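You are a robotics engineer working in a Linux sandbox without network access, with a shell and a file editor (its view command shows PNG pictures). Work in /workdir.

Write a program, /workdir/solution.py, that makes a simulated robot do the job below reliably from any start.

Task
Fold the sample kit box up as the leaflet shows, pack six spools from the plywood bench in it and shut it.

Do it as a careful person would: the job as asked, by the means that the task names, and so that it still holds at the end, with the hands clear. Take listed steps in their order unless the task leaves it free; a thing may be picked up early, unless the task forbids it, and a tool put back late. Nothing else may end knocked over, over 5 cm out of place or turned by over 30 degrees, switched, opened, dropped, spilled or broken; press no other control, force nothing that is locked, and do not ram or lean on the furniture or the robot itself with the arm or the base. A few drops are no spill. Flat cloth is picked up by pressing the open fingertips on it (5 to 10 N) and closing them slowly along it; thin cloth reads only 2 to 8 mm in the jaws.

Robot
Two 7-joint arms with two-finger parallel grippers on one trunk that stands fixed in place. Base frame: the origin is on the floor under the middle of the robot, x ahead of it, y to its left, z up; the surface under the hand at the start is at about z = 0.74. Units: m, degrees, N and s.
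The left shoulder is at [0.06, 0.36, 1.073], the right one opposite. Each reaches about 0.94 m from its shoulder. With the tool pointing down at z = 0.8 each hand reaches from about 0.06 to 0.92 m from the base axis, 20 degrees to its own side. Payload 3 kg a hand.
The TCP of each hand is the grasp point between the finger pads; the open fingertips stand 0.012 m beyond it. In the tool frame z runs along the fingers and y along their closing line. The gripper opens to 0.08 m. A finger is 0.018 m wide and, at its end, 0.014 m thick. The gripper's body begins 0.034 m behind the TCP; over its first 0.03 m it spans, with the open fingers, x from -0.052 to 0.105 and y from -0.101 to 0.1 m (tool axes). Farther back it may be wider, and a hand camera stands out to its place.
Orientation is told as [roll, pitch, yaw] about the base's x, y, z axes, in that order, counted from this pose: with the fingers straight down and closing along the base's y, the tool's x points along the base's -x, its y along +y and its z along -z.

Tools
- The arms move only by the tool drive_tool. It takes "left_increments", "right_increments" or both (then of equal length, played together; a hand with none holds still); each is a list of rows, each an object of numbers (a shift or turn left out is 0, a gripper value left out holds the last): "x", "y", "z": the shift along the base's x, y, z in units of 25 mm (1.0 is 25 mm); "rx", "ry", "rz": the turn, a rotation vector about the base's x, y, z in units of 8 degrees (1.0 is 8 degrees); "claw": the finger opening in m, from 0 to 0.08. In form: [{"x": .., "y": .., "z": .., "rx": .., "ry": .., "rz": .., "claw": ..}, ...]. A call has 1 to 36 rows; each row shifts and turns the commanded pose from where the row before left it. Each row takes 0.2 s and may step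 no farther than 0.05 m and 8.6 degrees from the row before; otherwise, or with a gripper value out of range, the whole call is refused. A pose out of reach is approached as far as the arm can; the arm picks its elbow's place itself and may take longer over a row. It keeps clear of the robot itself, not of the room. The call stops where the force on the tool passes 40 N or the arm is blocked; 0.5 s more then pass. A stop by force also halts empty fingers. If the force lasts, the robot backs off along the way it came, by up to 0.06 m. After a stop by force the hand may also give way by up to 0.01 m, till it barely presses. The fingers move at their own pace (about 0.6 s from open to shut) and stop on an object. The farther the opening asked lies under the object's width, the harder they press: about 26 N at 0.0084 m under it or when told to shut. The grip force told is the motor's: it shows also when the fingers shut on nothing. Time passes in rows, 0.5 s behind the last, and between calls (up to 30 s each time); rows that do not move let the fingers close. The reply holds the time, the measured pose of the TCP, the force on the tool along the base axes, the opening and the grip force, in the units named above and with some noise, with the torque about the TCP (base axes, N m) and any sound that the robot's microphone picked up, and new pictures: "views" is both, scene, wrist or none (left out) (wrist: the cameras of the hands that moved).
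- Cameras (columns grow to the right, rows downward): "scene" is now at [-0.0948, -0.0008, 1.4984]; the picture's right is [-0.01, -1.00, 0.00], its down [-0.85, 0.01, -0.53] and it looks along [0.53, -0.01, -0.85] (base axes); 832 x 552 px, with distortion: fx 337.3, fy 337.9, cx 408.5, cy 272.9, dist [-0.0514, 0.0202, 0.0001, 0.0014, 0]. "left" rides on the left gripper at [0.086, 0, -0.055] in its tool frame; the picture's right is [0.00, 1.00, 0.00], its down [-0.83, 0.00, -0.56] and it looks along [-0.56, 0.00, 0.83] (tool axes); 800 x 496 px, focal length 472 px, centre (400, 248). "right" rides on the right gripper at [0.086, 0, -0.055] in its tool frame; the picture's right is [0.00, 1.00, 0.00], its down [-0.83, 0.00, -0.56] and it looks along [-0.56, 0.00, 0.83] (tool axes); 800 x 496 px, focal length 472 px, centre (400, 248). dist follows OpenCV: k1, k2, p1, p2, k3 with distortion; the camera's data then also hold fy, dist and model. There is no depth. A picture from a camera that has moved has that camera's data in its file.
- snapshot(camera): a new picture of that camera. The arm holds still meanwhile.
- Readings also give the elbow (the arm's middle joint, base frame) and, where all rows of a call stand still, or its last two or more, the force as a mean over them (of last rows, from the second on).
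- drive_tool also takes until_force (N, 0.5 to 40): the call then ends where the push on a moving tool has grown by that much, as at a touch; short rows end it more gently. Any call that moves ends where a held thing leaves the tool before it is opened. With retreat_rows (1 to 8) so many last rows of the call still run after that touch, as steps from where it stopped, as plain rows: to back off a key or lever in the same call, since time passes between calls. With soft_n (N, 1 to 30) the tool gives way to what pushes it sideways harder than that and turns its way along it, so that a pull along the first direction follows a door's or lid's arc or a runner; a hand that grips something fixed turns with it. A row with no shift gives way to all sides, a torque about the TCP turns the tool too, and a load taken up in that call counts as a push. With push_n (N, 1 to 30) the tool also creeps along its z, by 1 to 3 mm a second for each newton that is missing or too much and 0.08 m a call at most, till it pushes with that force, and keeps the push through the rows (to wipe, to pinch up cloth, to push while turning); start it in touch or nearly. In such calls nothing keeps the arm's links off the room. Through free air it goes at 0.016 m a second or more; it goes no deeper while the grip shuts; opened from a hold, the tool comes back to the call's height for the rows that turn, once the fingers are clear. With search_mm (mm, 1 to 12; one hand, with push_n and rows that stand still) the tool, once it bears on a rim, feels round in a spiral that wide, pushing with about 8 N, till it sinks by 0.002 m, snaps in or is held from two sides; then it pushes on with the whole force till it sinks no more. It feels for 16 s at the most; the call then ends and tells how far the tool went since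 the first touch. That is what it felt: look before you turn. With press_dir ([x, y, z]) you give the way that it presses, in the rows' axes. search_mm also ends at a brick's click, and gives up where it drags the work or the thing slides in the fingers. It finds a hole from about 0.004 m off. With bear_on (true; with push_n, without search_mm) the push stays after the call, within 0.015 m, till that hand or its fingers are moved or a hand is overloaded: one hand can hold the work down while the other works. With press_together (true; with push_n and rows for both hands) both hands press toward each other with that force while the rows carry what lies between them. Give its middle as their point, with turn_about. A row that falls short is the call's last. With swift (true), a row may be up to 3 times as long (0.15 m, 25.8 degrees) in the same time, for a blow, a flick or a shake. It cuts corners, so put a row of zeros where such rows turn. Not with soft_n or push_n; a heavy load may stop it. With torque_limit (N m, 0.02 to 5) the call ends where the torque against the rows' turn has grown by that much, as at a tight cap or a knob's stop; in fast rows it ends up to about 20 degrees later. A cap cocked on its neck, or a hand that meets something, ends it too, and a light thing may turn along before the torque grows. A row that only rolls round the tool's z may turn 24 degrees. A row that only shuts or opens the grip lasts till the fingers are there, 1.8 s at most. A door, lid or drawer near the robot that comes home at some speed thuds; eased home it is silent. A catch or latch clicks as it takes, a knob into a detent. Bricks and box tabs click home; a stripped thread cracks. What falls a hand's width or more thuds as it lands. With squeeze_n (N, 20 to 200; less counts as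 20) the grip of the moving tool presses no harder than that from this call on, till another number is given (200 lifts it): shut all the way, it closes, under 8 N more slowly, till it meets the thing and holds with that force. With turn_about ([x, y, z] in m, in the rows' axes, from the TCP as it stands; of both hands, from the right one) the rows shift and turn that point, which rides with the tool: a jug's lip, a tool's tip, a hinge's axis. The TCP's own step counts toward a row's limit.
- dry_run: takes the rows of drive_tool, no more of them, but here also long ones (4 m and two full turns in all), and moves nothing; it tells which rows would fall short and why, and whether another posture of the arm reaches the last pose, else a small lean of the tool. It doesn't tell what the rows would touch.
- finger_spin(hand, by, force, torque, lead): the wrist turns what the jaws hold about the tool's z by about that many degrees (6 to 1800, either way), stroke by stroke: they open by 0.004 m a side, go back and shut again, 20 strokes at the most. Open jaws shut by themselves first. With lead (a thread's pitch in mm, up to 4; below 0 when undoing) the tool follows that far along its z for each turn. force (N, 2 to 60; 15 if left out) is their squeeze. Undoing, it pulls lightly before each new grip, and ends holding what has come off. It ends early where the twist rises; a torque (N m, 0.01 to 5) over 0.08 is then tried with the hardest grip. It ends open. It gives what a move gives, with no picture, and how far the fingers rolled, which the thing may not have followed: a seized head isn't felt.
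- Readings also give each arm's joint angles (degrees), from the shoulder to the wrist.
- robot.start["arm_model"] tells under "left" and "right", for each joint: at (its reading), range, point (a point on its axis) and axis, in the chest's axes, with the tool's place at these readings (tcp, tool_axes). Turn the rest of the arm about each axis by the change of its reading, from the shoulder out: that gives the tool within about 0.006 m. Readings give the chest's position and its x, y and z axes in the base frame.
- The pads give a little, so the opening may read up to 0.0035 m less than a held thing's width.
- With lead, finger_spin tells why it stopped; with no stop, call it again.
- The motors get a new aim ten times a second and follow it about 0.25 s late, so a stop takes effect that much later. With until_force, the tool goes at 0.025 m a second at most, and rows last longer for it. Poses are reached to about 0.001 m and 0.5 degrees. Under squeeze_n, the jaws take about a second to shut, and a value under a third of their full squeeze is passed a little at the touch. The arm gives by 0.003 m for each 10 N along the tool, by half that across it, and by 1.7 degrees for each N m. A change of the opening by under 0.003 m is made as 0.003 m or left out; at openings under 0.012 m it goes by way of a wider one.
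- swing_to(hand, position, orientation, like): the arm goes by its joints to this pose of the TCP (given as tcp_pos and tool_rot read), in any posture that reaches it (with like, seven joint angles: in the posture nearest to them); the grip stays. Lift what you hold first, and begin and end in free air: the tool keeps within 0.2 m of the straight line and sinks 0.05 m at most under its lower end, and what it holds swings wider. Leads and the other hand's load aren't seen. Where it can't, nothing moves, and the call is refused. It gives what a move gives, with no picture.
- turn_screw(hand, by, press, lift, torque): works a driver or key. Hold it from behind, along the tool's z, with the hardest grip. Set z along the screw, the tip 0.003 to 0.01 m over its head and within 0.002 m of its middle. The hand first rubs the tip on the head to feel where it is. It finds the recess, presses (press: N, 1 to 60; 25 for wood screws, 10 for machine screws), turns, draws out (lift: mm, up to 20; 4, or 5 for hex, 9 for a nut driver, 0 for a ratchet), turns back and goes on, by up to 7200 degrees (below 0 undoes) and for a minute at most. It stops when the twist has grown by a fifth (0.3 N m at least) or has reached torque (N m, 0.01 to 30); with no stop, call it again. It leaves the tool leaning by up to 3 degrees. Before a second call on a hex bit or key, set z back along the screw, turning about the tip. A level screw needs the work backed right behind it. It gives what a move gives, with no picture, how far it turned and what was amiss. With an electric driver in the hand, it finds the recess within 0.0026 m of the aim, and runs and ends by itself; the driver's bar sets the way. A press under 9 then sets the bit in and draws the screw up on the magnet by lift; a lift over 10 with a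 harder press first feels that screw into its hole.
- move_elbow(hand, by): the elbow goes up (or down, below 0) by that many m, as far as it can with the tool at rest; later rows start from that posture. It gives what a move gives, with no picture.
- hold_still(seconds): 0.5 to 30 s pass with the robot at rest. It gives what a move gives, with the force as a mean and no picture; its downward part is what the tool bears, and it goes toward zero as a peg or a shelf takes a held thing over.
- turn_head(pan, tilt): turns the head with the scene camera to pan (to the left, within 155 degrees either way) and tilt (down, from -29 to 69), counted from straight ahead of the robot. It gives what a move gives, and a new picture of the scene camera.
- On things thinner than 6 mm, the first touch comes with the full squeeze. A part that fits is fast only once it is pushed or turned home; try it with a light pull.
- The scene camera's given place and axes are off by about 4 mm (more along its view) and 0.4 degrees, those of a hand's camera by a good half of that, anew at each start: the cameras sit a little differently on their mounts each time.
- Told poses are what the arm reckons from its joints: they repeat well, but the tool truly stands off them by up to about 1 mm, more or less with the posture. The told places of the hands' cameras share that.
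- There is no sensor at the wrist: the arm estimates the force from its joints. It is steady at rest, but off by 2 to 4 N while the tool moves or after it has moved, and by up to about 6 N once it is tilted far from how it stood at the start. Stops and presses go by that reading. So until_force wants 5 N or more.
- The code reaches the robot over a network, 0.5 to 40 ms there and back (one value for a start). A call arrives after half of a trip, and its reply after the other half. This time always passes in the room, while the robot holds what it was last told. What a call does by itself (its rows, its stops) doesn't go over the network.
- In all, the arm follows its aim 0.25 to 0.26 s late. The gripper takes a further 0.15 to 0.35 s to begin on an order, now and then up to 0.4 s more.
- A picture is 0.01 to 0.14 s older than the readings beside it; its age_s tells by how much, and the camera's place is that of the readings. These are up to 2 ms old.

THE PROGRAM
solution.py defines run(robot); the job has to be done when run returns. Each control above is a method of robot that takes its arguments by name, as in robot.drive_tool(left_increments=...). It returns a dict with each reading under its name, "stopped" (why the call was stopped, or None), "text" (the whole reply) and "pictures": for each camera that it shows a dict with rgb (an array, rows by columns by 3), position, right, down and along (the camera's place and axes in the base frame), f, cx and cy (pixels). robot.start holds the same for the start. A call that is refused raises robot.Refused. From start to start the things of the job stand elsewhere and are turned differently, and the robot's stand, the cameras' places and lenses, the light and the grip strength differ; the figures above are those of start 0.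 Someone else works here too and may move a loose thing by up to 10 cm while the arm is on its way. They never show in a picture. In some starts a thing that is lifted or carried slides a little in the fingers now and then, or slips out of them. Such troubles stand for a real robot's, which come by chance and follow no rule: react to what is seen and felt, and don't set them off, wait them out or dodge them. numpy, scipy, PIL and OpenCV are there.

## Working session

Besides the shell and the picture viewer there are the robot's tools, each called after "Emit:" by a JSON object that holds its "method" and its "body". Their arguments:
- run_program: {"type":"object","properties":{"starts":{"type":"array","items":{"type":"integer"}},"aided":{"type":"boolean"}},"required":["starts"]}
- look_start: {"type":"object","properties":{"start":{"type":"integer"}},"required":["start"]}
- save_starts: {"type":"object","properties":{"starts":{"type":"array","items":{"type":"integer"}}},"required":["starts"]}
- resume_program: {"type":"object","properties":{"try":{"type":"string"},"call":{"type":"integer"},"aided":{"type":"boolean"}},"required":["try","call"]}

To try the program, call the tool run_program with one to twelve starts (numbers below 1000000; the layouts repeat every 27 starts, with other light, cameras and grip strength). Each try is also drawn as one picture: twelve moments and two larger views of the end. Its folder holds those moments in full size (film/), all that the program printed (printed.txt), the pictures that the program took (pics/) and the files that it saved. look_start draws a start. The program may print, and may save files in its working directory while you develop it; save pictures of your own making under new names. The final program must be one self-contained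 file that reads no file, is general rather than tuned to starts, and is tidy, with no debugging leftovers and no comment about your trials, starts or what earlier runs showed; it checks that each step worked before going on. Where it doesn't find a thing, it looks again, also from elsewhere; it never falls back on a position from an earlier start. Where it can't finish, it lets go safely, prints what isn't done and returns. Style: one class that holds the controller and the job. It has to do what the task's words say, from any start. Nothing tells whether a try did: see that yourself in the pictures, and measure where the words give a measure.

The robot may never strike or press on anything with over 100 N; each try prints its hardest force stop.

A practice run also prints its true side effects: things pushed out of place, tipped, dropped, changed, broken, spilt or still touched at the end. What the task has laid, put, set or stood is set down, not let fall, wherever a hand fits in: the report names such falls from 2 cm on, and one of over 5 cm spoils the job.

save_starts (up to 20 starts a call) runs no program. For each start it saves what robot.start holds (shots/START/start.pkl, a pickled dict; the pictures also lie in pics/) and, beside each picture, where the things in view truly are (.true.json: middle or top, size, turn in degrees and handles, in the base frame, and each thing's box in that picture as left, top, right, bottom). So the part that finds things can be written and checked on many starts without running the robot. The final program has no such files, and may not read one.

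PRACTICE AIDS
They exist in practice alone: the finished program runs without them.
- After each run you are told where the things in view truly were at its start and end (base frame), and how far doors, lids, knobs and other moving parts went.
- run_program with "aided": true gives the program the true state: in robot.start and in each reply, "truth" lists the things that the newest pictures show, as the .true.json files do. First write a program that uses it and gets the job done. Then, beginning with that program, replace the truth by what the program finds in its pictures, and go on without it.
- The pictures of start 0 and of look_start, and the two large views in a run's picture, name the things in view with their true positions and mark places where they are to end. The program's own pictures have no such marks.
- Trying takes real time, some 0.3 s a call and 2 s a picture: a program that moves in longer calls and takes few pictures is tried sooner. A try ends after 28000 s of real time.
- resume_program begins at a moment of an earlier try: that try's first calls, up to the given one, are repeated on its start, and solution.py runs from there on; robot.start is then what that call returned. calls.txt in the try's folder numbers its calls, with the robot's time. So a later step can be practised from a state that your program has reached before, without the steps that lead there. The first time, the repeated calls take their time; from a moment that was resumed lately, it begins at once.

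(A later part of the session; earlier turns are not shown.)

```bash
cd /workdir && cat src/3_arm.py src/4_ctl.py
```

```text
# ---------------------------------------------------------------- the arms

def make_arm(start, hand):
    """The arm's joints, in the base frame, at the readings that its model is told for."""
    model, chest = start["arm_model"][hand], np.array(start["chest axes"])
    origin = np.array(start["chest position"])
    axes = np.array(model["axis"]) @ chest
    limits = np.array(model["range"])
    limits[3, 0] = 30  # the elbow is straight a little below this
    return {"at": np.array(model["at"]), "limits": limits, "sign": SIGN[hand],
            "points": 1000 * (origin + np.array(model["point"]) @ chest),
            "axes": axes / norm(axes)[:, None],
            "tcp": 1000 * (origin + np.array(model["tcp"]) @ chest),
            "tool": (np.array(model["tool_axes"]) @ chest).T}


def forward(arm, joints):
    """The TCP, the tool's axes, and the joints' points and axes for a stack of postures."""
    turns = turn(arm["axes"], joints - arm["at"])
    shifts = arm["points"][..., None] - turns @ arm["points"][..., None]
    for i in range(1, 7):
        shifts[:, i] = shifts[:, i - 1] + turns[:, i - 1] @ shifts[:, i]
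        turns[:, i] = turns[:, i - 1] @ turns[:, i]
    return (turns[:, 6] @ arm["tcp"] + shifts[:, 6, :, 0], turns[:, 6] @ arm["tool"],
            (turns @ arm["points"][..., None] + shifts)[..., 0],
            (turns @ arm["axes"][..., None])[..., 0])


def follow(arm, joints, tcp, axes, rounds=2):
    """The postures after reaching a pose by the least joint motion, as the arm itself does."""
    for _ in range(rounds):
        now, tool, points, ways = forward(arm, joints)
        jacobian = np.concatenate([np.cross(ways, now[:, None] - points) / 1000, ways], 2)
        error = np.c_[(tcp - now) / 1000, 0.5 * np.cross(tool, axes, axisa=-2, axisb=-2).sum(1)]
        square = jacobian.transpose(0, 2, 1) @ jacobian + 1e-4 * np.eye(6)
        change = np.degrees(jacobian @ np.linalg.solve(square, error[..., None]))[..., 0]
        joints = joints + change / np.maximum(1, norm(change) / 40)[:, None]
    return joints


def postures_for(arm, tcp, axes, count=160):
    """A spread of postures that reach this pose."""
    scatter = np.random.default_rng(0).uniform(-1, 1, (count, 7))
    seeds = (0, 0, 0, 130, 0, 60, -45) + scatter * (130, 70, 130, 30, 90, 40, 160)
    joints = follow(arm, seeds, tcp, axes, 20)
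    middle, half = arm["limits"].mean(1), np.ptp(arm["limits"], axis=1) / 2
    joints = (joints - middle + 180) % 360 - 180 + middle
    now, tool = forward(arm, joints)[:2]
    good = (norm(now - tcp) < 1) & (abs(tool - axes).max((1, 2)) < 0.01)
    return joints[good & (abs(joints - middle) < half).all(1)]


# The links as capsules: mount, two shoulder parts, upper arm, elbow, two forearm parts, three
# wrist parts, the hand and its camera.
RADII = np.array([65, 60, 60, 60, 60, 58, 36, 50, 48, 46, 32, 20])


def capsules(arm, joints):
    """The two ends of each link's capsule, for a stack of postures."""
    tcp, tool, points, ways = forward(arm, joints)
    shoulder, elbow, wrist = points[:, 1], points[:, 3], points[:, 4]
    x, y, z = tool.transpose(2, 0, 1)

    def along(axis, way):
        return axis * np.sign((axis * way).sum(1))[:, None]

    upper, fore = along(ways[:, 2], elbow - shoulder), along(ways[:, 4], wrist - elbow)
    bulge = -arm["sign"] * ways[:, 5]
    flange = tcp - z * ((tcp - wrist) * z).sum(1)[:, None]
    return np.array([
        (shoulder - 300 * Z, shoulder - 150 * Z), (shoulder - 150 * Z, shoulder),
        (shoulder - 65 * ways[:, 1], shoulder + 65 * ways[:, 1]),
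        (shoulder + 50 * upper, shoulder + 250 * upper),
        (elbow - 60 * ways[:, 3], elbow + 60 * ways[:, 3]),
        (wrist - 330 * fore, wrist - 210 * fore),
        (wrist - 200 * fore + 60 * bulge, wrist + 90 * bulge),
        (wrist + 60 * bulge, wrist + 70 * bulge), (wrist + 20 * bulge, wrist - 20 * bulge),
        (flange - 45 * z, flange + 90 * z), (tcp - 72 * z - 72 * y, tcp - 72 * z + 72 * y),
        (tcp - 62 * z - 35 * x, tcp - 60 * z + 88 * x)]).transpose(2, 0, 1, 3)


def gaps(first, second, first_links, second_links):
    """The distances between the chosen capsules of two stacks, each against each."""
    a, b = first[..., first_links, None, :, :], second[..., None, second_links, :, :]
    da, db, apart = a[..., 1, :] - a[..., 0, :], b[..., 1, :] - b[..., 0, :], a[..., 0, :] - b[..., 0, :]
    aa, bb, ab, ar, br = (np.einsum("...i,...i", p, q) for p, q in
                          ((da, da), (db, db), (da, db), (da, apart), (db, apart)))
    s = np.clip((ab * br - ar * bb) / (aa * bb - ab * ab + 1e-6), 0, 1)
    t = np.clip((ab * s + br) / bb, 0, 1)
    s = np.clip((ab * t - ar) / aa, 0, 1)
    distances = norm(apart + da * s[..., None] - db * t[..., None])
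    return distances - RADII[first_links, None] - RADII[second_links]


def hand_room(pose, points):
    """How far the hand in this pose stays from the points; its body is given 6 mm more."""
    local = (points - pose.tip) @ pose.axes
    local = np.c_[local[:, 0], abs(local[:, 1]), -local[:, 2]]
    jaw = pose.claw / 2
    parts = np.array([
        [(-9, jaw, 0), (9, jaw + 14, 17)], [(-10, jaw, 17), (10, jaw + 17, 23)],
        [(-10, jaw, 23), (10, jaw + 21, 29)], [(-11, jaw, 29), (11, jaw + 26, 46)],
        [(-37, 0, 42), (37, 107, 300)], [(-58, 0, 49), (111, 26, 300)]])
    outside = np.maximum(parts[:, None, 0] - local, local - parts[:, None, 1])
    return (norm(np.maximum(outside, 0)) + np.minimum(outside.max(2), 0)).min()


# ---------------------------------------------------------------- ways to hold a hand

def upright(heading, lean=0, axis=X):
    """Fingers down, turned about z, then leant about an axis of the box frame."""
    return turn(axis, lean) @ turn(Z, heading) @ DOWN


def pitched(heading, lean):
    """Fingers down, leant about their closing line so that the camera rises, then turned about z."""
    return turn(Z, heading) @ upright(0, lean, Y)


def across(hand, lean=10):
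    """Fingers down and closing along u, the camera on the hand's own side, leaning outward."""
    return upright(-90 * SIGN[hand], -lean * SIGN[hand])


def fork(hand, tilt=85, heading=0):
    """Fingers pointing inward from the hand's own side and closing along u, the camera on top."""
    return turn(Z, heading * SIGN[hand]) @ upright(90 * SIGN[hand], -tilt * SIGN[hand])


def front_point(wall, top, inner, along, off=HALF):
    """u and z of a point on the outer face of the inner wall, for the three creases' angles."""
    point = np.array([-71.5, HALF])
    for length, angle in ((43.2, wall), (6.5, wall + top), (along, wall + top + inner)):
        point = point + length * unit(180 - angle)
    return point + off * unit(270 - angle)


def lid_point(wall, lid, along, off=0):
    """u and z of a point along the lid and off its inner side, for the two creases' angles."""
    return (np.array([71.5, HALF]) + 43.2 * unit(wall) + along * unit(wall + lid)
            + off * unit(wall + lid + 90))


def behind_lid(hand, wall, out, claw=0):
    """The fork with both fingers behind the lid's wing, for this angle of the back wall."""
    u, z = lid_point(wall, np.interp(wall, (30, 90), (5, 8)), np.interp(wall, (30, 90), (78, 52)),
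                     -HALF)
    axes = fork(hand, np.interp(wall, (40, 70), (72, 85)), np.interp(wall, (40, 80), (22, 0)))
    corner = (u, SIGN[hand] * out, z - np.interp(wall, (70, 90), (9, 0)))
    return Pose(corner - SIGN[hand] * (FINGER + claw / 2) * axes[:, 1], axes, claw)


def astride_lid(hand, slope, out, claw=80):
    """The open fork with its rear finger behind the lid and the other clear of a folded wing."""
    roll = np.interp(slope, (50, 78), (22, 0))
    u, z = (lid_point(slope, 0, 108, -HALF) + claw / 2 * unit(180 - roll)
            - np.interp(slope, (70, 86), (9, 0)) * unit(90 - roll))
    return Pose((u, SIGN[hand] * out, z), turn(Y, roll) @ fork(hand), claw)


def shifted(pose, u=0, v=0, z=0, **changes):
    return pose._replace(tip=np.add(pose.tip, (u, v, z)), **changes)


def pressing(pose, depth):
    """The way down to a pose at which the fingers touch, and on by a depth that sets the force."""
    return [shifted(pose, z=62), shifted(pose, z=7, step=20), shifted(pose, step=1.5),
            shifted(pose, z=-depth, step=2)]


# ---------------------------------------------------------------- the job

CAMERAS = ("scene", "left", "right")
MOUNT_SPREAD = {"scene": np.array([4, 4, 6, 0.45, 0.45, 0.45]),
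                **{hand: np.repeat([2.5, 0.25], 3) for hand in HANDS}}
FRONT = ("front wall", "wall top", "inner wall")
GRIP_DEPTH = 13.0   # how far below its top the fingertips take a spool
CARRY_HEIGHT = 49.0  # of a carried spool's foot, just over the box's walls
PLACES = [(u, v) for u in (27, -23) for v in (52, -52, 0)]   # for the spools, in the box frame


class BoxPacker:
    """Holds the robot, what is known of the box and the spools, and the steps of the job."""

    def __init__(self, robot):
        self.robot = robot
        self.reading = robot.start
        self.arms = {hand: make_arm(robot.start, hand) for hand in HANDS}
        self.aims = {hand: self.measured(hand) for hand in HANDS}
        self.mounts = {name: np.zeros(6) for name in CAMERAS}
        self.box = np.r_[450.0, 0.0, BENCH, np.zeros(len(NAMES))]
        self.views = []
        self.spools = []         # base-frame places of the tops of the spools seen last
        self.fetched = self.box[:3]   # where the spool stood that a hand last went for
        self.parks = {}          # where each hand's TCP waits between steps
        self.postures = {hand: self.joints(hand)[0] for hand in HANDS}   # chosen last for a step
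        self.shunned = {hand: [] for hand in HANDS}   # postures that have failed in this step
        self.leaflet = np.inf    # x of the leaflet's foot
        self.rack = np.full(2, np.inf)   # x and y of the near corner of the rack left of the bench
        self.script = None       # the rows of a step, while it is only being rehearsed
        self.carrying = False
        self.clicks = 0          # of the front's tabs, heard since that wall was last down

    # ------------------------------------------------------------ frames and readings

    def measured(self, hand):
        angles = self.reading[f"{hand}_tool_rot"]
        return (1000 * np.array(self.reading[f"{hand}_tcp_pos"]),
                Rotation.from_euler("xyz", angles, degrees=True).as_matrix() @ DOWN)

    def joints(self, hand):
        return np.array([self.reading[f"{hand}_joint angles"]], float)

    def opening(self, hand):
        return 1000 * self.reading[f"{hand}_opening"]

    def force(self, hand):
        return np.array(self.reading[f"{hand}_wrist_force"]) @ turn(Z, self.box[3])

    def angle(self, crease):
        return self.box[SLOT[crease]]

    def in_box(self, points):
        return (points - self.box[:3]) @ turn(Z, self.box[3])

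    def in_base(self, pose):
        heading = turn(Z, self.box[3])
        axes = heading @ pose.axes
        return self.box[:3] + heading @ pose.tip - TIP * axes[:, 2], axes

    def here(self, hand):
        """The hand's pose in the box frame."""
        tcp, axes = self.measured(hand) if self.script is None else self.aims[hand]
        return Pose(self.in_box(tcp + TIP * axes[:, 2]),
                    turn(Z, -self.box[3]) @ self.aims[hand][1])

    def require(self, condition, trouble):
        if self.script is None and not condition:
            raise Stopped(trouble)

    # ------------------------------------------------------------ moving

    def go(self, paths, step=30, hold=0, **options):
        """Takes each hand through its poses, all hands in time with each other."""
        goals = []
        for i in range(max(map(len, paths.values()))):
            poses = {hand: path[min(i, len(path) - 1)] for hand, path in paths.items()}
            goals.append(({hand: (*self.in_base(pose), pose.claw) for hand, pose in poses.items()},
                          min(pose.step or step for pose in poses.values())))
        self.travel(goals + goals[-1:] * hold, **options)

    def rows_to(self, goals):
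        """Cuts the way through goals in the base frame, each with its step, into rows of aims."""
        rows, aims = [], dict(self.aims)
        for goal, step in goals:
            ways = {hand: (tcp - aims[hand][0], turn_between(aims[hand][1], axes))
                    for hand, (tcp, axes, _) in goal.items()}
            count = int(max(np.ceil(max(norm(shift) / step, norm(spin) / 8, 1) - 1e-6)
                            for shift, spin in ways.values()))
            rows += [{hand: (aims[hand][0] + shift * k / count,
                             turned(spin * k / count) @ aims[hand][1], goal[hand][2])
                      for hand, (shift, spin) in ways.items()} for k in range(1, count + 1)]
            aims.update({hand: aim[:2] for hand, aim in goal.items()})
        return rows

    def travel(self, goals, **options):
        """Drives through the goals, or only records them while a step is being rehearsed."""
        if self.script is None:
            self.drive(self.rows_to(goals), **options)
            return
        for hand, (_, axes, _) in goals[0][0].items():
            if self.aims[hand] is None:
                self.aims[hand] = self.parks[hand], axes
                self.script.insert(0, {hand: (*self.aims[hand], None)})
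        self.script += self.rows_to([(goal, 30) for goal, _ in goals])
        self.aims.update({hand: aim[:2] for hand, aim in goals[-1][0].items()})

    def drive(self, rows, jolts=False, **options):
        """Plays rows of aims.

        It goes on after a stop that is no mishap: card sliding out from between the fingers, a
        jolt on the hand that holds the box down or, with jolts, on one that is meant to touch.
        """
        resumed = 0
        while rows:
            batch = list(takewhile(lambda row: row.keys() == rows[0].keys(), rows[:36]))
            rows = rows[len(batch):]
            increments = {f"{hand}_increments": [] for hand in batch[0]}
            for row in batch:
                for hand, (tcp, axes, claw) in row.items():
                    change = np.r_[(tcp - self.aims[hand][0]) / 25,
                                   turn_between(self.aims[hand][1], axes) / 8]
                    increment = dict(zip(("x", "y", "z", "rx", "ry", "rz"), change.tolist()))
                    if claw is not None:
                        increment["claw"] = float(np.clip(claw, 0, 80)) / 1000
                    increments[f"{hand}_increments"].append(increment)
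                    self.aims[hand] = tcp, axes
            self.reading = self.robot.drive_tool(**increments, **options)
            self.clicks += self.reading.get("heard", "").count("click")
            why = self.reading["stopped"]
            if not why:
                self.heed_shortfalls()
                continue
            goal = {hand: (*aim, None) for hand, aim in self.aims.items()}
            self.aims = {hand: self.measured(hand) for hand in HANDS}
            slid_out = "left the tool" in why
            if "until_force" in options and not slid_out:
                return
            idle = {hand: goal[hand] for hand in HANDS if hand not in batch[0]}
            jolted = jolts or any(f"({hand} hand)" in why for hand in idle)
            if not (slid_out or jolted) or self.carrying or resumed == 4 or "row " not in why:
                raise Stopped(why)
            resumed += 1
            done = int(why.split("row ")[1].split()[0])
            goal.update(batch[done - 1])
            if max(norm(goal[hand][0] - self.aims[hand][0]) for hand in HANDS) > 25:
                raise Stopped(why)
            back = [(idle, 2.5)] * bool(idle) + [(batch[done - 1], 0.8 if jolts else 2)]
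            rows = self.rows_to(back) + batch[done:] + rows

    def heed_shortfalls(self):
        """Notes where a hand has fallen short of its rows; more than a little ends the step."""
        for line in self.reading["text"].splitlines():
            if "hand out of reach" in line:
                hand = line.split()[0]
                self.aims[hand] = self.measured(hand)
                misses = re.findall(r"short by ([\d.]+) m and ([\d.]+) deg", line)
                if not misses or (np.array(misses, float) > (0.008, 3)).any():
                    self.shunned[hand].append(self.postures[hand])
                    raise Stopped("a pose was out of reach")

    def wait(self, seconds):
        if self.script is None:
            self.reading = self.robot.hold_still(seconds=seconds)

    def lifted(self, hand, height):
        """The way straight up from where the hand is."""
        pose = self.here(hand)
        return [shifted(pose, z=2), shifted(pose, z=height - pose.tip[2])]

    def park(self, hands=HANDS):
        away = [hand for hand in hands if norm(self.aims[hand][0] - self.parks[hand]) > 5]
        if away:
            goal = {hand: (self.parks[hand], self.aims[hand][1], None) for hand in away}
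            self.travel([(goal, 45)])
        for hand in away:
            if self.script is None and norm(self.measured(hand)[0] - self.aims[hand][0]) > 3:
                self.aims[hand] = self.measured(hand)

    def withdraw(self, hand):
        """Sets down or lets go of what the hand holds, and draws its fingers back."""
        if self.carrying and 38 < self.opening(hand) < 47:
            pose = self.here(hand)
            self.go({hand: [shifted(pose, z=5 - pose.tip[2])]}, step=5, until_force=6)
        eased = shifted(self.here(hand), z=2)
        opened = eased._replace(claw=self.opening(hand) + 10)
        drawn = shifted(opened, *(-50 * eased.axes[:, 2]), step=8)
        self.go({hand: [eased] * 3 + [opened] * 4 + [drawn]})

    def back_off(self):
        """Withdraws the hands that are at work, the higher one first, and parks them."""
        low = [hand for hand in HANDS if self.aims[hand][0][2] < self.box[2] + 225]
        moves = [(self.withdraw, hand) for hand in sorted(low, key=lambda h: -self.aims[h][0][2])]
        for move, hands in moves + [(self.park, HANDS), (self.park, HANDS[:1]), (self.park, HANDS[1:])]:
            try:
                move(hands)
            except Stopped as trouble:
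                print(f"While backing off: {trouble}")
        self.carrying = False

    # ------------------------------------------------------------ choosing postures

    def margins(self, hand, joints):
        """For each posture, in mm, the least room to joint limits, own arm and surroundings."""
        arm = self.arms[hand]
        links = capsules(arm, joints)
        limit = np.minimum(joints - arm["limits"][:, 0], arm["limits"][:, 1] - joints).min(1)
        own = gaps(links, links, slice(6, None), slice(0, 3)).min((1, 2))
        bench = (links[:, 4:10, :, 2].min(2) - RADII[4:10]).min(1) - self.box[2] - SPOOL_HEIGHT
        ahead = links[:, 4:, :, [0, 2]] - (self.leaflet, self.box[2])
        slope = unit(70)
        leaflet = norm(ahead - np.clip(ahead @ slope, 0, 282)[..., None] * slope)
        leaflet = np.where((ahead @ unit(-20) > 0) & (ahead @ slope < 282), -leaflet, leaflet)
        leaflet = (leaflet.min(2) - RADII[4:]).min(1)
        side = 750 - abs(links[:, 4, :, 1]).max(1) - RADII[4]
        shares = np.linspace(0, 1, 7)[:, None]
        short = self.rack - (1 - shares) * links[:, 3:, :1, :2] - shares * links[:, 3:, 1:, :2]
        rack = norm(np.maximum(short, 0)) + np.minimum(short.max(3), 0)
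        rack = (rack.min(2) - RADII[3:]).min(1)
        return np.array([3 * (limit - 1), own - 38, bench + 10, leaflet + 5, side,
                         np.minimum(rack, 3 * rack) - 10]), links

    def rehearse(self, step, arguments):
        """The aims that a step would take each of its hands through, from their parks and back."""
        aims, self.aims, self.script = self.aims, dict.fromkeys(HANDS), []
        try:
            step(*arguments)
            hands = [hand for hand in HANDS if self.aims[hand] is not None]
            self.park(hands)
            rows, now = [], {}
            for row in self.script:
                now = {**now, **row}
                if len(now) == len(hands) and (not rows or any(
                        norm(now[hand][0] - rows[-1][hand][0]) > 10
                        or abs(now[hand][1] - rows[-1][hand][1]).max() > 0.06 for hand in hands)):
                    rows.append(now)
            return {hand: [row[hand][:2] for row in rows] for hand in hands}
        finally:
            self.aims, self.script = aims, None

    def swing_merit(self, hand, start, end):
        """How much room a swing by the joints leaves, for stacks of postures at the park."""
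        merits = []
        for share in (0.15, 0.35, 0.5, 0.65, 0.85):
            between = start + share * (end - start)
            stray = forward(self.arms[hand], between)[0] - self.parks[hand]
            merits += [self.margins(hand, between)[0].min(0) + 15, 150 - norm(stray), 55 + stray[:, 2]]
        return np.min(merits, 0)

    def routes_to(self, hand, postures):
        """Ways to swing to each posture in one, two and four legs: their merits and their stops."""
        arm, routes = self.arms[hand], []
        stops = np.array([self.joints(hand).repeat(len(postures), 0), postures])
        while True:
            legs = list(zip(stops, stops[1:]))
            routes.append((np.min([self.swing_merit(hand, *leg) for leg in legs], 0), stops[1:]))
            if len(legs) == 4:
                return routes
            halfway = [(start + end) / 2 for start, end in legs]
            halfway = [follow(arm, q, self.parks[hand], forward(arm, q)[1], 6) for q in halfway]
            stops = np.insert(stops, range(1, len(stops)), halfway, 0)

    def options_for(self, hand, path, keep=18):
        """The best postures to start a path in: the postures, their merits and their links."""
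        arm, now = self.arms[hand], self.joints(hand)
        starts = np.r_[follow(arm, now, *path[0], 20), postures_for(arm, *path[0])]
        merit = np.max([merit for merit, _ in self.routes_to(hand, starts)], 0).clip(max=25)
        for posture in self.shunned[hand]:
            merit -= 40 * (abs(starts - posture).max(1) < 20)
        joints, track = starts, []
        for tcp, axes in path:
            joints = follow(arm, joints, tcp, axes)
            margins, links = self.margins(hand, joints)
            merit = np.min([merit, *margins, 30 - 10 * norm(forward(arm, joints)[0] - tcp)], 0)
            track.append(links)
        chosen = []
        for i in np.argsort(-merit + 0.02 * abs(starts - now).max(1)):
            if (len(chosen) < keep and merit[i] > min(merit.max() - 10, 0)
                    and all(abs(starts[i] - starts[j]).max() > 14 for j in chosen)):
                chosen.append(i)
        return starts[chosen], merit[chosen], np.array(track, np.float32)[:, chosen]

    def plan(self, paths):
        """The merit of the best pair of starting postures for these paths, and those postures."""
        found = {hand: self.options_for(hand, paths[hand]) if hand in paths else
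                 (self.joints(hand), np.array([25.0]),
                  capsules(self.arms[hand], self.joints(hand))[None]) for hand in HANDS}
        (lefts, left_merit, left), (rights, right_merit, right) = found["left"], found["right"]
        between = gaps(left[:, :, None], right[:, None], slice(4, None), slice(4, None))
        between[..., -2:, -2:] = np.inf  # the steps themselves keep the two hands apart
        merit = np.minimum(np.minimum(left_merit[:, None], right_merit),
                           between.min((0, 3, 4)) - 25)
        effort = (abs(lefts - self.joints("left")).max(1)[:, None]
                  + abs(rights - self.joints("right")).max(1))
        i, j = np.unravel_index((merit - 0.02 * effort).argmax(), merit.shape)
        return merit[i, j], {"left": lefts[i], "right": rights[j]}

    def perform(self, step, variants):
        """Does a step in the first of its variants that leaves the arms room, or else the best."""
        best = None
        for arguments in variants:
            paths = self.rehearse(step, arguments)
            merit, postures = self.plan(paths)
            if best is None or merit > best[0] + 2:
                best = merit, postures, paths, arguments
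            if merit > 12:
                break
        self.require(best, "there is no room for the hand")
        _, self.postures, paths, arguments = best
        for hand, path in paths.items():
            posture = self.postures[hand]
            if abs(posture - self.joints(hand)).max() > 2:
                _, stops = max(self.routes_to(hand, posture[None]),
                               key=lambda route: min(route[0][0], 20))
                for stop in stops[:-1]:
                    self.swing(hand, self.parks[hand], forward(self.arms[hand], stop)[1][0], stop[0])
                self.swing(hand, *path[0], posture)
        step(*arguments)
        self.park()

    def swing(self, hand, tcp, axes, posture):
        angles = Rotation.from_matrix(axes @ DOWN).as_euler("xyz", degrees=True)
        try:
            self.reading = self.robot.swing_to(hand=hand, position=(tcp / 1000).tolist(),
                                               orientation=angles.tolist(), like=posture.tolist())
        except self.robot.Refused as trouble:
            self.shunned[hand].append(self.postures[hand])
            raise Stopped(trouble) from trouble
        self.aims[hand] = self.measured(hand) if self.reading["stopped"] else (tcp, axes)
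        self.require(not self.reading["stopped"], self.reading["stopped"])

    # ------------------------------------------------------------ looking

    def photograph(self, cameras=CAMERAS):
        """New views, with the pixels marked that the robot itself may cover."""
        views = []
        for name in cameras:
            views.append(make_view(name, self.robot.snapshot(camera=name)["pictures"][name]))
            mount(views[-1], self.mounts[name])
            for hand in HANDS:
                links = capsules(self.arms[hand], self.joints(hand))[0]
                seen = slice(7 if hand == name else None)  # no camera sees its own wrist
                for share in np.linspace(0, 1, 6):
                    hide(views[-1], share * links[seen, 0] + (1 - share) * links[seen, 1],
                         RADII[seen] + 3)
                tcp, axes = self.measured(hand)
                fingers = [(0, s * (self.opening(hand) / 2 + aside), -back) for s in (1, -1)
                           for aside, back in ((7, -6), (8, 3), (14, 14), (16, 28))]
                hide(views[-1], tcp + fingers @ axes.T, (12, 13, 15, 17) * 2)
        return views

    def fit_box(self, views, guesses, creases=(), calibrate=False):
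        """Fits the box and the named creases to the views; tells whether they bear a fit out.

        Each guess is tried as it is and then after a scan of the creases, until one fits well.
        """
        free = [SLOT[name] for name in creases]
        spread = np.r_[20, 20, 0.02, 10, np.full(len(NAMES) - 1, 0.05 if calibrate else 1.5)]
        spread[free] = 12
        slack = {name: MOUNT_SPREAD[name] * (1 if calibrate else 0.05) for name in CAMERAS}
        fits, panels = [], [NAMES.index(name) for name in creases]
        for scanned, guess in product([(), creases] if creases else [()], guesses):
            fits.append(refine(views, search(views, guess, scanned)[1], spread, self.mounts, slack))
            expected, matched = fits[-1][2:]
            if (matched.sum() > 0.8 * expected.sum()
                    and (matched[panels] > 0.7 * expected[panels] + 8).all()):
                break
        fitted, mounts, expected, matched = max(fits, key=lambda fit: (2 * fit[3] - fit[2]).sum())
        if matched.sum() < max(60, 0.55 * expected.sum()):
            return False
        self.box[[0, 1, 3] + free] = fitted[[0, 1, 3] + free]
        if calibrate:
            self.mounts = mounts
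        return True

    def look(self, hoped=None):
        """Measures the box's place, and the angles of the creases that hoped gives a guess for."""
        if self.script is not None:
            return
        if hoped and self.clicks >= 2:  # what the tabs lock needs no measuring
            self.box[[SLOT[name] for name in FRONT[1:]]] = 90
            hoped = {name: hoped[name] for name in hoped if name not in FRONT[1:]}
        guesses = [self.box.copy()]
        if hoped:
            guesses.insert(0, self.box.copy())
            guesses[0][[SLOT[name] for name in hoped]] = list(hoped.values())
        self.views = self.photograph()
        self.require(self.fit_box(self.views, guesses, list(hoped or ())),
                     "the pictures do not show the box as it should be")

    def look_before_touching(self, hoped=None):
        before = self.box.copy()
        self.look(hoped)
        self.require(norm(self.box[:2] - before[:2]) < 20 and abs(self.box[3] - before[3]) < 6,
                     "the box has been moved")
```

```bash
cd /workdir && cat src/5_job.py
```

```text
    # ------------------------------------------------------------ finding the things

    def set_parks(self):
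        self.parks = {hand: np.array([max(self.box[0], 470), self.box[1] + 250 * SIGN[hand],
                                      self.box[2] + 250]) for hand in HANDS}

    def note_surroundings(self, view):
        """The leaflet stands right behind the blank, and a rack at the bench's left end."""
        self.leaflet = edge_points(self.box)[:, 0].max() + 5
        self.rack = np.array([bench_edge(view, self.box[:3] - 60 * X, -X, 450)[0] + 68,
                              bench_edge(view, self.box[:3] + (50, 350, 0), Y, 150)[1] + 18])

    def find_blank(self):
        """Finds the flat blank, and from several views of it how the cameras sit on the robot."""
        for attempt in range(3):
            views = self.photograph()
            guesses = [np.r_[x, y, BENCH, heading, np.zeros(len(NAMES) - 1)]
                       for x in (400, 550) for y in (-100, 100) for heading in (-15, 15)]
            if self.fit_box(views, [max((search(views[:1], guess, ()) for guess in guesses),
                                        key=lambda x: x[0])[1]], calibrate=True):
                break
            self.parks = {hand: self.aims[hand][0] + (0, 60 * SIGN[hand], 20) for hand in HANDS}
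            self.park()
        else:
            raise Failed("the flat box was not found")
        self.note_surroundings(views[0])
        self.set_parks()
        self.park()
        near = self.parks["left"][0] - self.box[0]
        views = []
        for u, v, z, heading in ((near, 170, 200, 0), (near, 190, 190, 60), (near, 170, 180, 120)):
            self.go({hand: [Pose(turn(Z, -self.box[3]) @ (u, s * v, z),
                                 upright(-s * heading - self.box[3]))]
                     for hand, s in SIGN.items()}, step=45)
            views += self.photograph(HANDS)
        self.park()
        self.views = self.photograph()
        self.perform(self.feel_height, [(hand,) for hand in HANDS])
        self.mounts = {name: np.zeros(6) for name in CAMERAS}
        self.require(self.fit_box(views + self.views, [self.box], calibrate=True),
                     "the box was not seen well")

    def feel_height(self, hand):
        """Touches the flat blank, which tells the bench's height better than the pictures do."""
        card = Pose((0, SIGN[hand] * 50, 2 * HALF), across(hand, 0), 0)
        self.go({hand: [shifted(card, z=60), shifted(card, z=8, step=20)]}, step=45)
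        self.go({hand: [shifted(card, z=-8)]}, step=0.8, until_force=7)
        if self.script is None:
            self.box[2] += self.here(hand).tip[2] - 2 * HALF
        self.go({hand: self.lifted(hand, 70)})

    def find_spools(self):
        """Lists the spools that the newest views show on the bench and in the box."""
        found = []
        for view in self.views:
            for score, top in spools_in(view, self.box[:3] + (20, 0, SPOOL_HEIGHT), (300, 480), 2):
                if self.is_packed(top):
                    sight = view["position"] - top
                    top = top + sight * 2 * HALF / sight[2]
                found.append((score + 0.2 * (view["name"] != "scene"), top))
        self.spools = []
        for _, top in sorted(found, key=lambda x: -x[0]):
            if all(norm(top - other) > 38 for other in self.spools):
                self.spools.append(top)

    def is_packed(self, top):
        u, v, _ = self.in_box(top)
        return -70 < u < 72 and abs(v) < 94

    # ------------------------------------------------------------ the tray

    def take_edge(self, hand, edge, inward, axes, holder, push):
        """Sets the shut fingers on the bench and slides them against a flat panel's cut edge.

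        The other hand goes down its path meanwhile. Gives where the edge is and the height at
        which the fingertips just touch the bench.
        """
        outside = Pose(np.array([*edge, 0.0]) - (FINGER + 2.5) * inward, axes, 0)
        self.go({hand: [shifted(outside, z=62), shifted(outside, z=9, step=20),
                        shifted(outside, z=3.5, step=1.5), shifted(outside, z=-2, step=0.6)],
                 OTHER[hand]: holder}, jolts=True)
        if self.script is not None:
            return np.array([*edge, 0.0])
        level = self.here(hand).tip[2] + 0.1
        self.require(abs(level) < 3, "the fingers did not reach the bench")
        outside = shifted(outside, z=level)
        self.go({hand: [outside]})
        idle, advance = self.force(hand) @ inward, 4.0
        while advance < 13:
            self.go({hand: [shifted(outside, *(advance * inward))]}, step=0.6, jolts=True)
            felt = idle - self.force(hand) @ inward
            if felt > push:
                reached = (self.here(hand).tip - outside.tip) @ inward
                return outside.tip + (reached + FINGER) * inward - 0.7 * Z
            advance += min((push + 2.5 - felt) / 3.3, 2)
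        raise Stopped("the card's edge was not felt")

    def fold_side(self, hand, u, attempt):
        """Pries a side up by its edge, gets a finger behind it and bends it well over."""
        s, name, holder = SIGN[hand], f"{hand} side", OTHER[hand]
        hinge, level = 94.0, 0.0
        hold = pressing(Pose((u, -s * 50, 4), across(holder, 12), 50), 8)

        def at(angle, radius, off=HALF, lower=0, lean=0):
            axes = upright(0, -s * lean)
            corner = (u, s * (hinge + radius * cos(angle) + off * sin(angle)),
                      level + HALF + radius * sin(angle) - off * cos(angle) - lower)
            return Pose(corner + s * FINGER * axes[:, 1], axes, 0)

        def over(angle):
            return at(angle, 33, lean=np.interp(angle, (80, 120), (0, 18)))

        self.go({hand: [Pose((u, s * 158, 75), upright(0), 0)], holder: hold[:1]}, step=45)
        self.look_before_touching()
        if self.angle(name) < 10:
            _, edge, level = self.take_edge(hand, (u, s * 137.4), -s * Y, upright(0), hold,
                                            5.5 + 1.5 * attempt)
            hinge = abs(edge) - 43.4
            self.go({hand: [at(angle, 39.9 - 0.4 * attempt, 0.65) for angle in range(3, 40, 3)]},
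                    step=4, hold=4, jolts=True)
            self.go({hand: [at(24, 45), at(12, 46), at(3, 46)]}, step=10)
            self.look({name: 15})
            self.require(self.angle(name) > 8, f"the {name} slipped off the finger")
            start, hinge = 12, 94.0
        else:
            start = min(self.angle(name), 80) - 3
            low = at(start - 6, 47, lower=4 * (start > 20))
            self.go({hand: [shifted(low, z=60), shifted(low, z=20), shifted(low, z=10), low],
                     holder: hold})
        path = [at(angle, 42.4, lower=np.interp(angle, (12, 50, 80), (7, 5, 9)))
                for angle in np.arange(start, 81, 6)]
        end = 155 + 4 * attempt * (start > 60)
        self.go({hand: path + [over(angle) for angle in (90, 100, 110, 120, 128, 133, 138, 143, 148,
                                                         152, end)]}, step=7)
        self.wait(10)
        self.go({hand: [over(135), over(120), over(100), Pose((u, s * 135, 40), upright(0)),
                        Pose((u, s * 150, 80), upright(0))]}, step=20)
        self.go({holder: self.lifted(holder, 80)})

    def fold_ears(self, hand, ends, hold_at, lean, attempt):
        """Grips the ears of one side in turn and swings them in about their creases."""
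        s, holder = SIGN[hand], OTHER[hand]
        if hold_at == "lid":
            hold = pressing(Pose((170, -s * 80, 4), across(holder, 12), 50), 7)
        else:
            hold = pressing(Pose((-115, -s * 78, 4), upright(90 * s, -12, Y), 0), 7)

        def at(e, angle, claw, out=0, z=26):
            radius = 40 if e > 0 else 45
            return Pose((e * (68.3 + radius * cos(angle)), s * (94 - radius * sin(angle)), z)
                        + out * np.array([e * sin(angle), s * cos(angle), 0]),
                        pitched(-s * angle, 0) if e > 0 else pitched(s * (angle - 180), -lean), claw)

        for i, end in enumerate(ends):
            e = 1 if end == "back" else -1
            start = max(self.angle(f"{hand} {end} ear"), 0)
            wide = 16 if start < 10 else 0
            if i == 0:
                self.go({hand: [at(e, start, 44, wide, 75)], holder: hold[:1]}, step=45)
                self.look_before_touching()
                self.go({holder: hold})
            self.go({hand: [at(e, start, 44, wide, 70)]
                     + [at(e, start, claw, wide * share) for claw, share in
                        ((44, 1), (30, 0.6), (14, 0.25), (0, 0.12), (0, 0.06), (0, 0))]}, hold=1)
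            self.require(0.8 < self.opening(hand) < 6, f"the {hand} {end} ear is not in the grip")
            last = 150 + 5 * attempt * (start > 60)
            self.go({hand: [at(e, angle, 0) for angle in np.linspace(start, last, 20)]})
            self.wait(4)
            self.go({hand: [at(e, angle, 0) for angle in np.linspace(last, 100, 8)[1:]]
                     + [at(e, 100, 16)] * 3 + [at(e, 100, 16, 0, 70)]})
        self.go({holder: self.lifted(holder, 80)})

    def roll_front(self, hand, attempt):
        """Stands the front wall up, rolls it in over the ears and sets its tabs in their slots."""
        s, holder = SIGN[hand], OTHER[hand]
        hold = pressing(Pose((50, -s * 8, 6.5), upright(0, 28, Y), 30), 8)

        def astride(inner, along, spare):
            u, z = front_point(90, 90, inner, along)
            claw = u + 73.5 + spare
            return Pose((u - claw / 2, s * 50, z), across(hand, 12), claw)

        if self.angle("front wall") < 80:
            self.clicks = 0
        if self.angle("wall top") + self.angle("inner wall") < 50:
            self.raise_front(hand, hold, attempt)
            self.go({hand: [astride(0, 28, 3), astride(10, 30, 3)]}, step=3)
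        else:
            self.raise_rolled_front(hand, hold)
        self.go({hand: [astride(inner, along, 3) for inner, along in
                        ((20, 32), (30, 34), (40, 35), (50, 36), (60, 37), (66, 37))]}, step=3)
        self.seat_front(hand, shifted(astride(66, 37, 0), u=-1, claw=0))
        self.go({holder: self.lifted(holder, 90)})
        self.require(self.clicks >= 2, "the inner wall's tabs did not click home")

    def seat_front(self, hand, pinch):
        """Pinches the inner wall upright, drags its tabs into their slots and presses them home."""
        self.go({hand: [pinch]}, hold=3, jolts=True)
        for _ in range(6):
            if self.script is None and self.opening(hand) > 10.5:
                # Rocking the hand lifts the inner wall, whose tabs drag on the floor.
                pinch = shifted(pinch, u=self.here(hand).tip[0] - pinch.tip[0] - 2)
                self.go({hand: [pinch._replace(axes=turn(Y, pitch) @ pinch.axes)
                                for pitch in (4, 0, -4, -4, -4, 0)]}, hold=1)
        pinched = self.script is not None or self.opening(hand) < 13
        if pinched:
            pinch = shifted(pinch, u=self.here(hand).tip[0] - pinch.tip[0] - 0.7)
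            self.go({hand: [pinch] * 2 + [shifted(pinch, z=-11)]}, step=1, hold=2, squeeze_n=20)
            if self.script is None and self.clicks < 2:
                self.go({hand: [shifted(pinch, z=-12, axes=across(hand, lean))
                                for lean in (15, 18, 15, 12, 9, 6, 9, 12) * 2]})
        free = self.here(hand)._replace(claw=26)
        self.go({hand: [free._replace(claw=None)] + [free] * 3 + [shifted(free, z=58 - free.tip[2])]},
                squeeze_n=200)
        self.require(pinched, "the inner wall did not come upright")
        top = Pose((-65, SIGN[hand] * 45, 48), across(hand, 12), 0)
        self.go({hand: [shifted(top, z=10)] * 4 + [shifted(top, z=5), shifted(top, z=-6, step=2)]},
                hold=2)
        deeper = np.clip((31 - self.force(hand)[2]) / 3, 0, 7)
        self.go({hand: [shifted(top, z=-6 - deeper)]}, step=1, hold=4)
        self.go({hand: [shifted(top, z=10), shifted(top, v=SIGN[hand] * 70, z=25)]})

    def raise_front(self, hand, hold, attempt):
        """Pries the flat front up by its edge, then pushes it upright and its upper part over."""
        v, holder = SIGN[hand] * 50, OTHER[hand]

        def at(point, claw=0, lean=12):
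            return Pose((point[0] - FINGER - claw / 2, v, point[1]), across(hand, lean), claw)

        def under(wall, top, out):
            return front_point(wall, top, top, 41.5 + out) - (0, 11)

        low = at(under(19, 0, 9))
        self.go({hand: [Pose((-182, v, 80), across(hand, 0), 0)], holder: hold[:1]}, step=45)
        self.look_before_touching()
        if self.angle("front wall") < 12:
            edge, _, level = self.take_edge(hand, (-164.5, v), X, across(hand, 0), hold,
                                            5.5 + 1.5 * attempt)
            path = [front_point(wall, min(0.7 * wall, 12), min(0.6 * wall, 11),
                                np.interp(wall, (0, 25), (38.3, 40)) - 0.4 * attempt, 0.65)
                    + (edge + 163.2, level) for wall in [*np.arange(1, 15, 1.5), *range(16, 57, 3)]]
            self.go({hand: [at(point, lean=0) for point in path]}, step=7, hold=3, jolts=True)
            self.go({hand: [at(path[-1] + (-8, 0)), at(path[-1] + (-24, -2)), shifted(low, z=30),
                            low]}, step=20)
            self.look({"front wall": 21})
            self.require(self.angle("front wall") > 11, "the front slipped off the finger")
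        else:
            self.go({hand: [shifted(low, z=60), shifted(low, z=20), shifted(low, z=10), low],
                     holder: hold})
        self.go({hand: [at(under(wall, top, -1), np.clip(2 * (wall - 40), 0, 40)) for wall, top in
                        ((19, 2), (22, 4), (26, 7), (32, 9), (38, 10), (44, 10), (50, 10), (56, 10),
                         (62, 10), (68, 11))]
                 + [at(front_point(wall, top, 10, 32), 40) for wall, top in
                    ((74, 12), (80, 13), (86, 14), (90, 17))]
                 + [at(front_point(90, top, 14, along), 40) for top, along in
                    ((24, 32), (32, 33), (40, 34), (50, 35), (60, 36), (68, 37), (76, 38))]}, step=7)

    def raise_rolled_front(self, hand, hold):
        """Pushes a front that has sprung back upright, and gets the other finger on top of it."""
        def at(wall, claw, pitch):
            u, z = np.array([-74, -9]) + 43.2 * unit(180 - wall) + unit(pitch) * claw / 2
            return Pose((u, SIGN[hand] * 50, z), turn(Y, -pitch) @ across(hand, 12), claw)

        wall = min(self.angle("front wall"), 80) - 14
        start = shifted(at(wall, 80, 10), u=-4)
        self.go({hand: [shifted(start, z=70)], OTHER[hand]: hold[:1]}, step=45)
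        self.look_before_touching()
        self.go({hand: [shifted(start, z=60), shifted(start, z=20), shifted(start, z=10), start],
                 OTHER[hand]: hold})
        self.go({hand: [at(angle, 80, 10) for angle in np.linspace(wall, 90, 8)]
                 + [at(90, claw, 20) for claw in (80, 80, 72, 64, 56, 48, 42, 42)]
                 + [at(90, 42, pitch) for pitch in (15, 10, 5)]}, step=5)

    # ------------------------------------------------------------ the lid

    @staticmethod
    def on_floor(hand):
        return pressing(Pose((-30, SIGN[hand] * 12, 4), upright(0, -9, Y), 70), 8)

    def raise_back(self, hand):
        """Tips the tray to get a hand under the lid, which then bends the back wall up."""
        s, holder = SIGN[hand], OTHER[hand]
        pivot = np.array([-72.85, 0, 0])

        def tipped(angle, claw, z=0):
            tilt = turn(Y, -angle)
            return Pose(pivot + tilt @ ((-68.3, -s * 10, 20 + z) - pivot),
                        tilt @ across(holder, 10), claw)

        def behind(wall):
            return behind_lid(hand, wall, 105 if self.angle(f"{hand} wing") < 15 else 80)

        waiting, leaving = behind_lid(hand, 46, 165), behind_lid(hand, 36, 165)
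        self.go({holder: [tipped(0, 30, 60)], hand: [shifted(waiting, z=50)]}, step=45)
        self.look_before_touching()
        self.go({holder: [tipped(0, 30, 45), tipped(0, 30), tipped(0, 16), tipped(0, 0)],
                 hand: [waiting]}, hold=3)
        self.require(6 < self.opening(holder) < 13, "the front wall is not in the grip")
        self.go({holder: [tipped(angle, 0, 0.5) for angle in np.linspace(0, 23, 7)]})
        self.go({hand: [behind(46)]})
        shares = np.linspace(0, 1, 9)[1:]
        self.go({holder: [tipped(23 * (1 - share), 0, -3 * share ** 4) for share in shares],
                 hand: [behind(46 + 4 * share) for share in shares]}, step=10)
        self.go({hand: [behind(wall) for wall in np.linspace(50, 94, 9)]}, step=12)
        self.wait(3)
        self.go({hand: [behind(wall) for wall in np.linspace(90, 36, 6)] + [leaving]}, step=20)
        self.go({holder: [tipped(0, 0)] + [tipped(0, 30)] * 3 + [tipped(0, 30, 70)],
                 hand: [leaving] * 4 + [shifted(leaving, z=50)]})

    def lid_slope(self):
        u, z = lid_point(self.angle("back wall"), self.angle("lid"), 108)
        return np.degrees(np.arctan2(z, u - 71.5))

    def let_lid_back(self, hand, out):
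        """Opens the fork on the upright lid by degrees, eases the lid back and draws the fork out."""
        pose = self.here(hand)
        self.go({hand: [pose._replace(claw=claw) for claw in range(16, 81, 8)]
                 + [astride_lid(hand, slope, out) for slope in (70, 64, 58, 53, 48)]}, step=12)
        outside = astride_lid(hand, 48, 165)
        self.go({hand: [shifted(outside._replace(step=12), v=-SIGN[hand] * 35), outside,
                        shifted(outside, z=40)]})
        self.go({OTHER[hand]: self.lifted(OTHER[hand], 90)})

    def fold_wing(self, hand, slant, attempt):
        """Stands the lid up, sweeps its wing round with one finger and pinches it to the lid.

        The fork slants forward by up to slant, so that the wing's edge rides on the fingertip.
        """
        s, holder = SIGN[hand], OTHER[hand]
        hold = self.on_floor(holder)
        wing, rest = max(self.angle(f"{hand} wing"), 0), min(self.angle("back wall"), 60)

        def at(corner, heading, claw):
            ahead, out = corner - unit(heading) * claw / 2
            return Pose((71.5 - ahead, s * (89.6 + out), 96.5), fork(hand, 85, -heading), claw)

        def sweeping(angle):
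            along = unit(90 - angle)
            corner = (np.interp(angle, (70, 120), (15 + 0.15 * slant, 23)) * along
                      + HALF * unit(180 - angle) + FINGER * (along - unit(slant)) * (angle < 90 - slant))
            give = (np.interp(angle, (0, 12, 60, 90, 145), (7, 11, 10, 6, 0)),
                    -np.interp(angle, (30, 70, 110, 145), (0, 6, 6, 1)))
            return at(corner + give, np.interp(angle, (90 - slant, 125), (slant, 0)),
                      np.interp(angle, (110, 120, 130, 145), (30, 28, 22, 15.5)))

        if wing < 60:
            way = [behind_lid(hand, rest - 11, 160, 30)]
            way += [behind_lid(hand, wall, 89.6 + 20 * cos(wing), 30)
                    for wall in np.linspace(rest - 11, 90, 9)]
        else:
            slopes = np.linspace(min(self.lid_slope(), 65) - 5, 75, 6)
            way = [astride_lid(hand, slopes[0], 160)] + [astride_lid(hand, x, 78) for x in slopes]
            way += [at((0, -8) + claw * unit(slant), slant, claw) for claw in (80, 70, 60, 50, 40)]
        self.go({hand: [shifted(way[0], z=50)], holder: [shifted(hold[0], z=20)]}, step=45)
        self.look_before_touching()
        self.go({hand: way[:1], holder: hold})
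        self.go({hand: way[1:]}, step=12)
        self.go({hand: [sweeping(angle) for angle in np.linspace(min(wing, 70), 145, 15)]}, step=4)
        self.go({hand: [sweeping(145)._replace(claw=7 - attempt)]}, hold=3)
        self.wait(4)
        self.let_lid_back(hand, 72)

    def fold_flap(self, hand, clamp):
        """One hand clamps the upright lid by its flat wing; the other bends the flap forward."""
        s, hold = SIGN[clamp], self.on_floor(hand)
        crease = np.array([79, 177.0])

        def on_flap(angle, radius):
            return crease + radius * unit(90 + angle) + HALF * unit(angle)

        def at(point, claw):
            return Pose((point[0], s * 64, point[1]), across(hand, 12), claw)

        def behind(angle, radius, claw):
            return at(on_flap(angle, radius) + (FINGER + claw / 2, 0), claw)

        def astride(angle):
            claw = crease[0] + HALF + 16 - on_flap(angle, 24)[0]
            return at(on_flap(angle, 24) + (claw / 2, -1), claw)

        slopes = np.linspace(min(self.lid_slope(), 65) - 6, 70, 5)
        outside = astride_lid(clamp, slopes[0], 160)
        self.go({clamp: [shifted(outside, z=30)], hand: [shifted(hold[0], z=20)]}, step=45)
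        self.look_before_touching()
        self.go({clamp: [outside], hand: hold})
        self.go({clamp: [astride_lid(clamp, slope, 92) for slope in slopes]
                 + [astride_lid(clamp, 78, 88, 50), astride_lid(clamp, 85, 85, 20),
                    Pose((79, s * 85, 151), fork(clamp), 0)]}, step=12, hold=4)
        self.require(0.8 < self.opening(clamp) < 6, "the lid is not in the grip")
        round_lid = [Pose((-60, -s * 40, 150), upright(0), 0),
                     Pose((-50, -s * 40, 260), upright(45 * s), 0)]
        self.go({hand: self.lifted(hand, 70) + round_lid + [shifted(behind(0, 28, 0), u=10, z=45)]},
                step=45)
        self.go({hand: [shifted(behind(0, 28, 0), u=10)]})
        self.go({hand: [behind(*values) for values in ((12, 28, 0), (25, 28, 0), (38, 29, 10),
                                                       (50, 30, 20), (62, 31, 30), (74, 33, 40),
                                                       (85, 34, 40))]}, step=4)
        bent = astride(100)
        self.go({hand: [astride(90), bent]}, step=3)
        self.wait(4)
        self.go({hand: [shifted(bent, u=-10, z=14, claw=55)]
                 + [shifted(bent, u=-20, z=z, claw=80) for z in (26, 30, 75)]})
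        self.go({hand: round_lid[::-1] + hold}, step=45)
        self.let_lid_back(clamp, 88)
```

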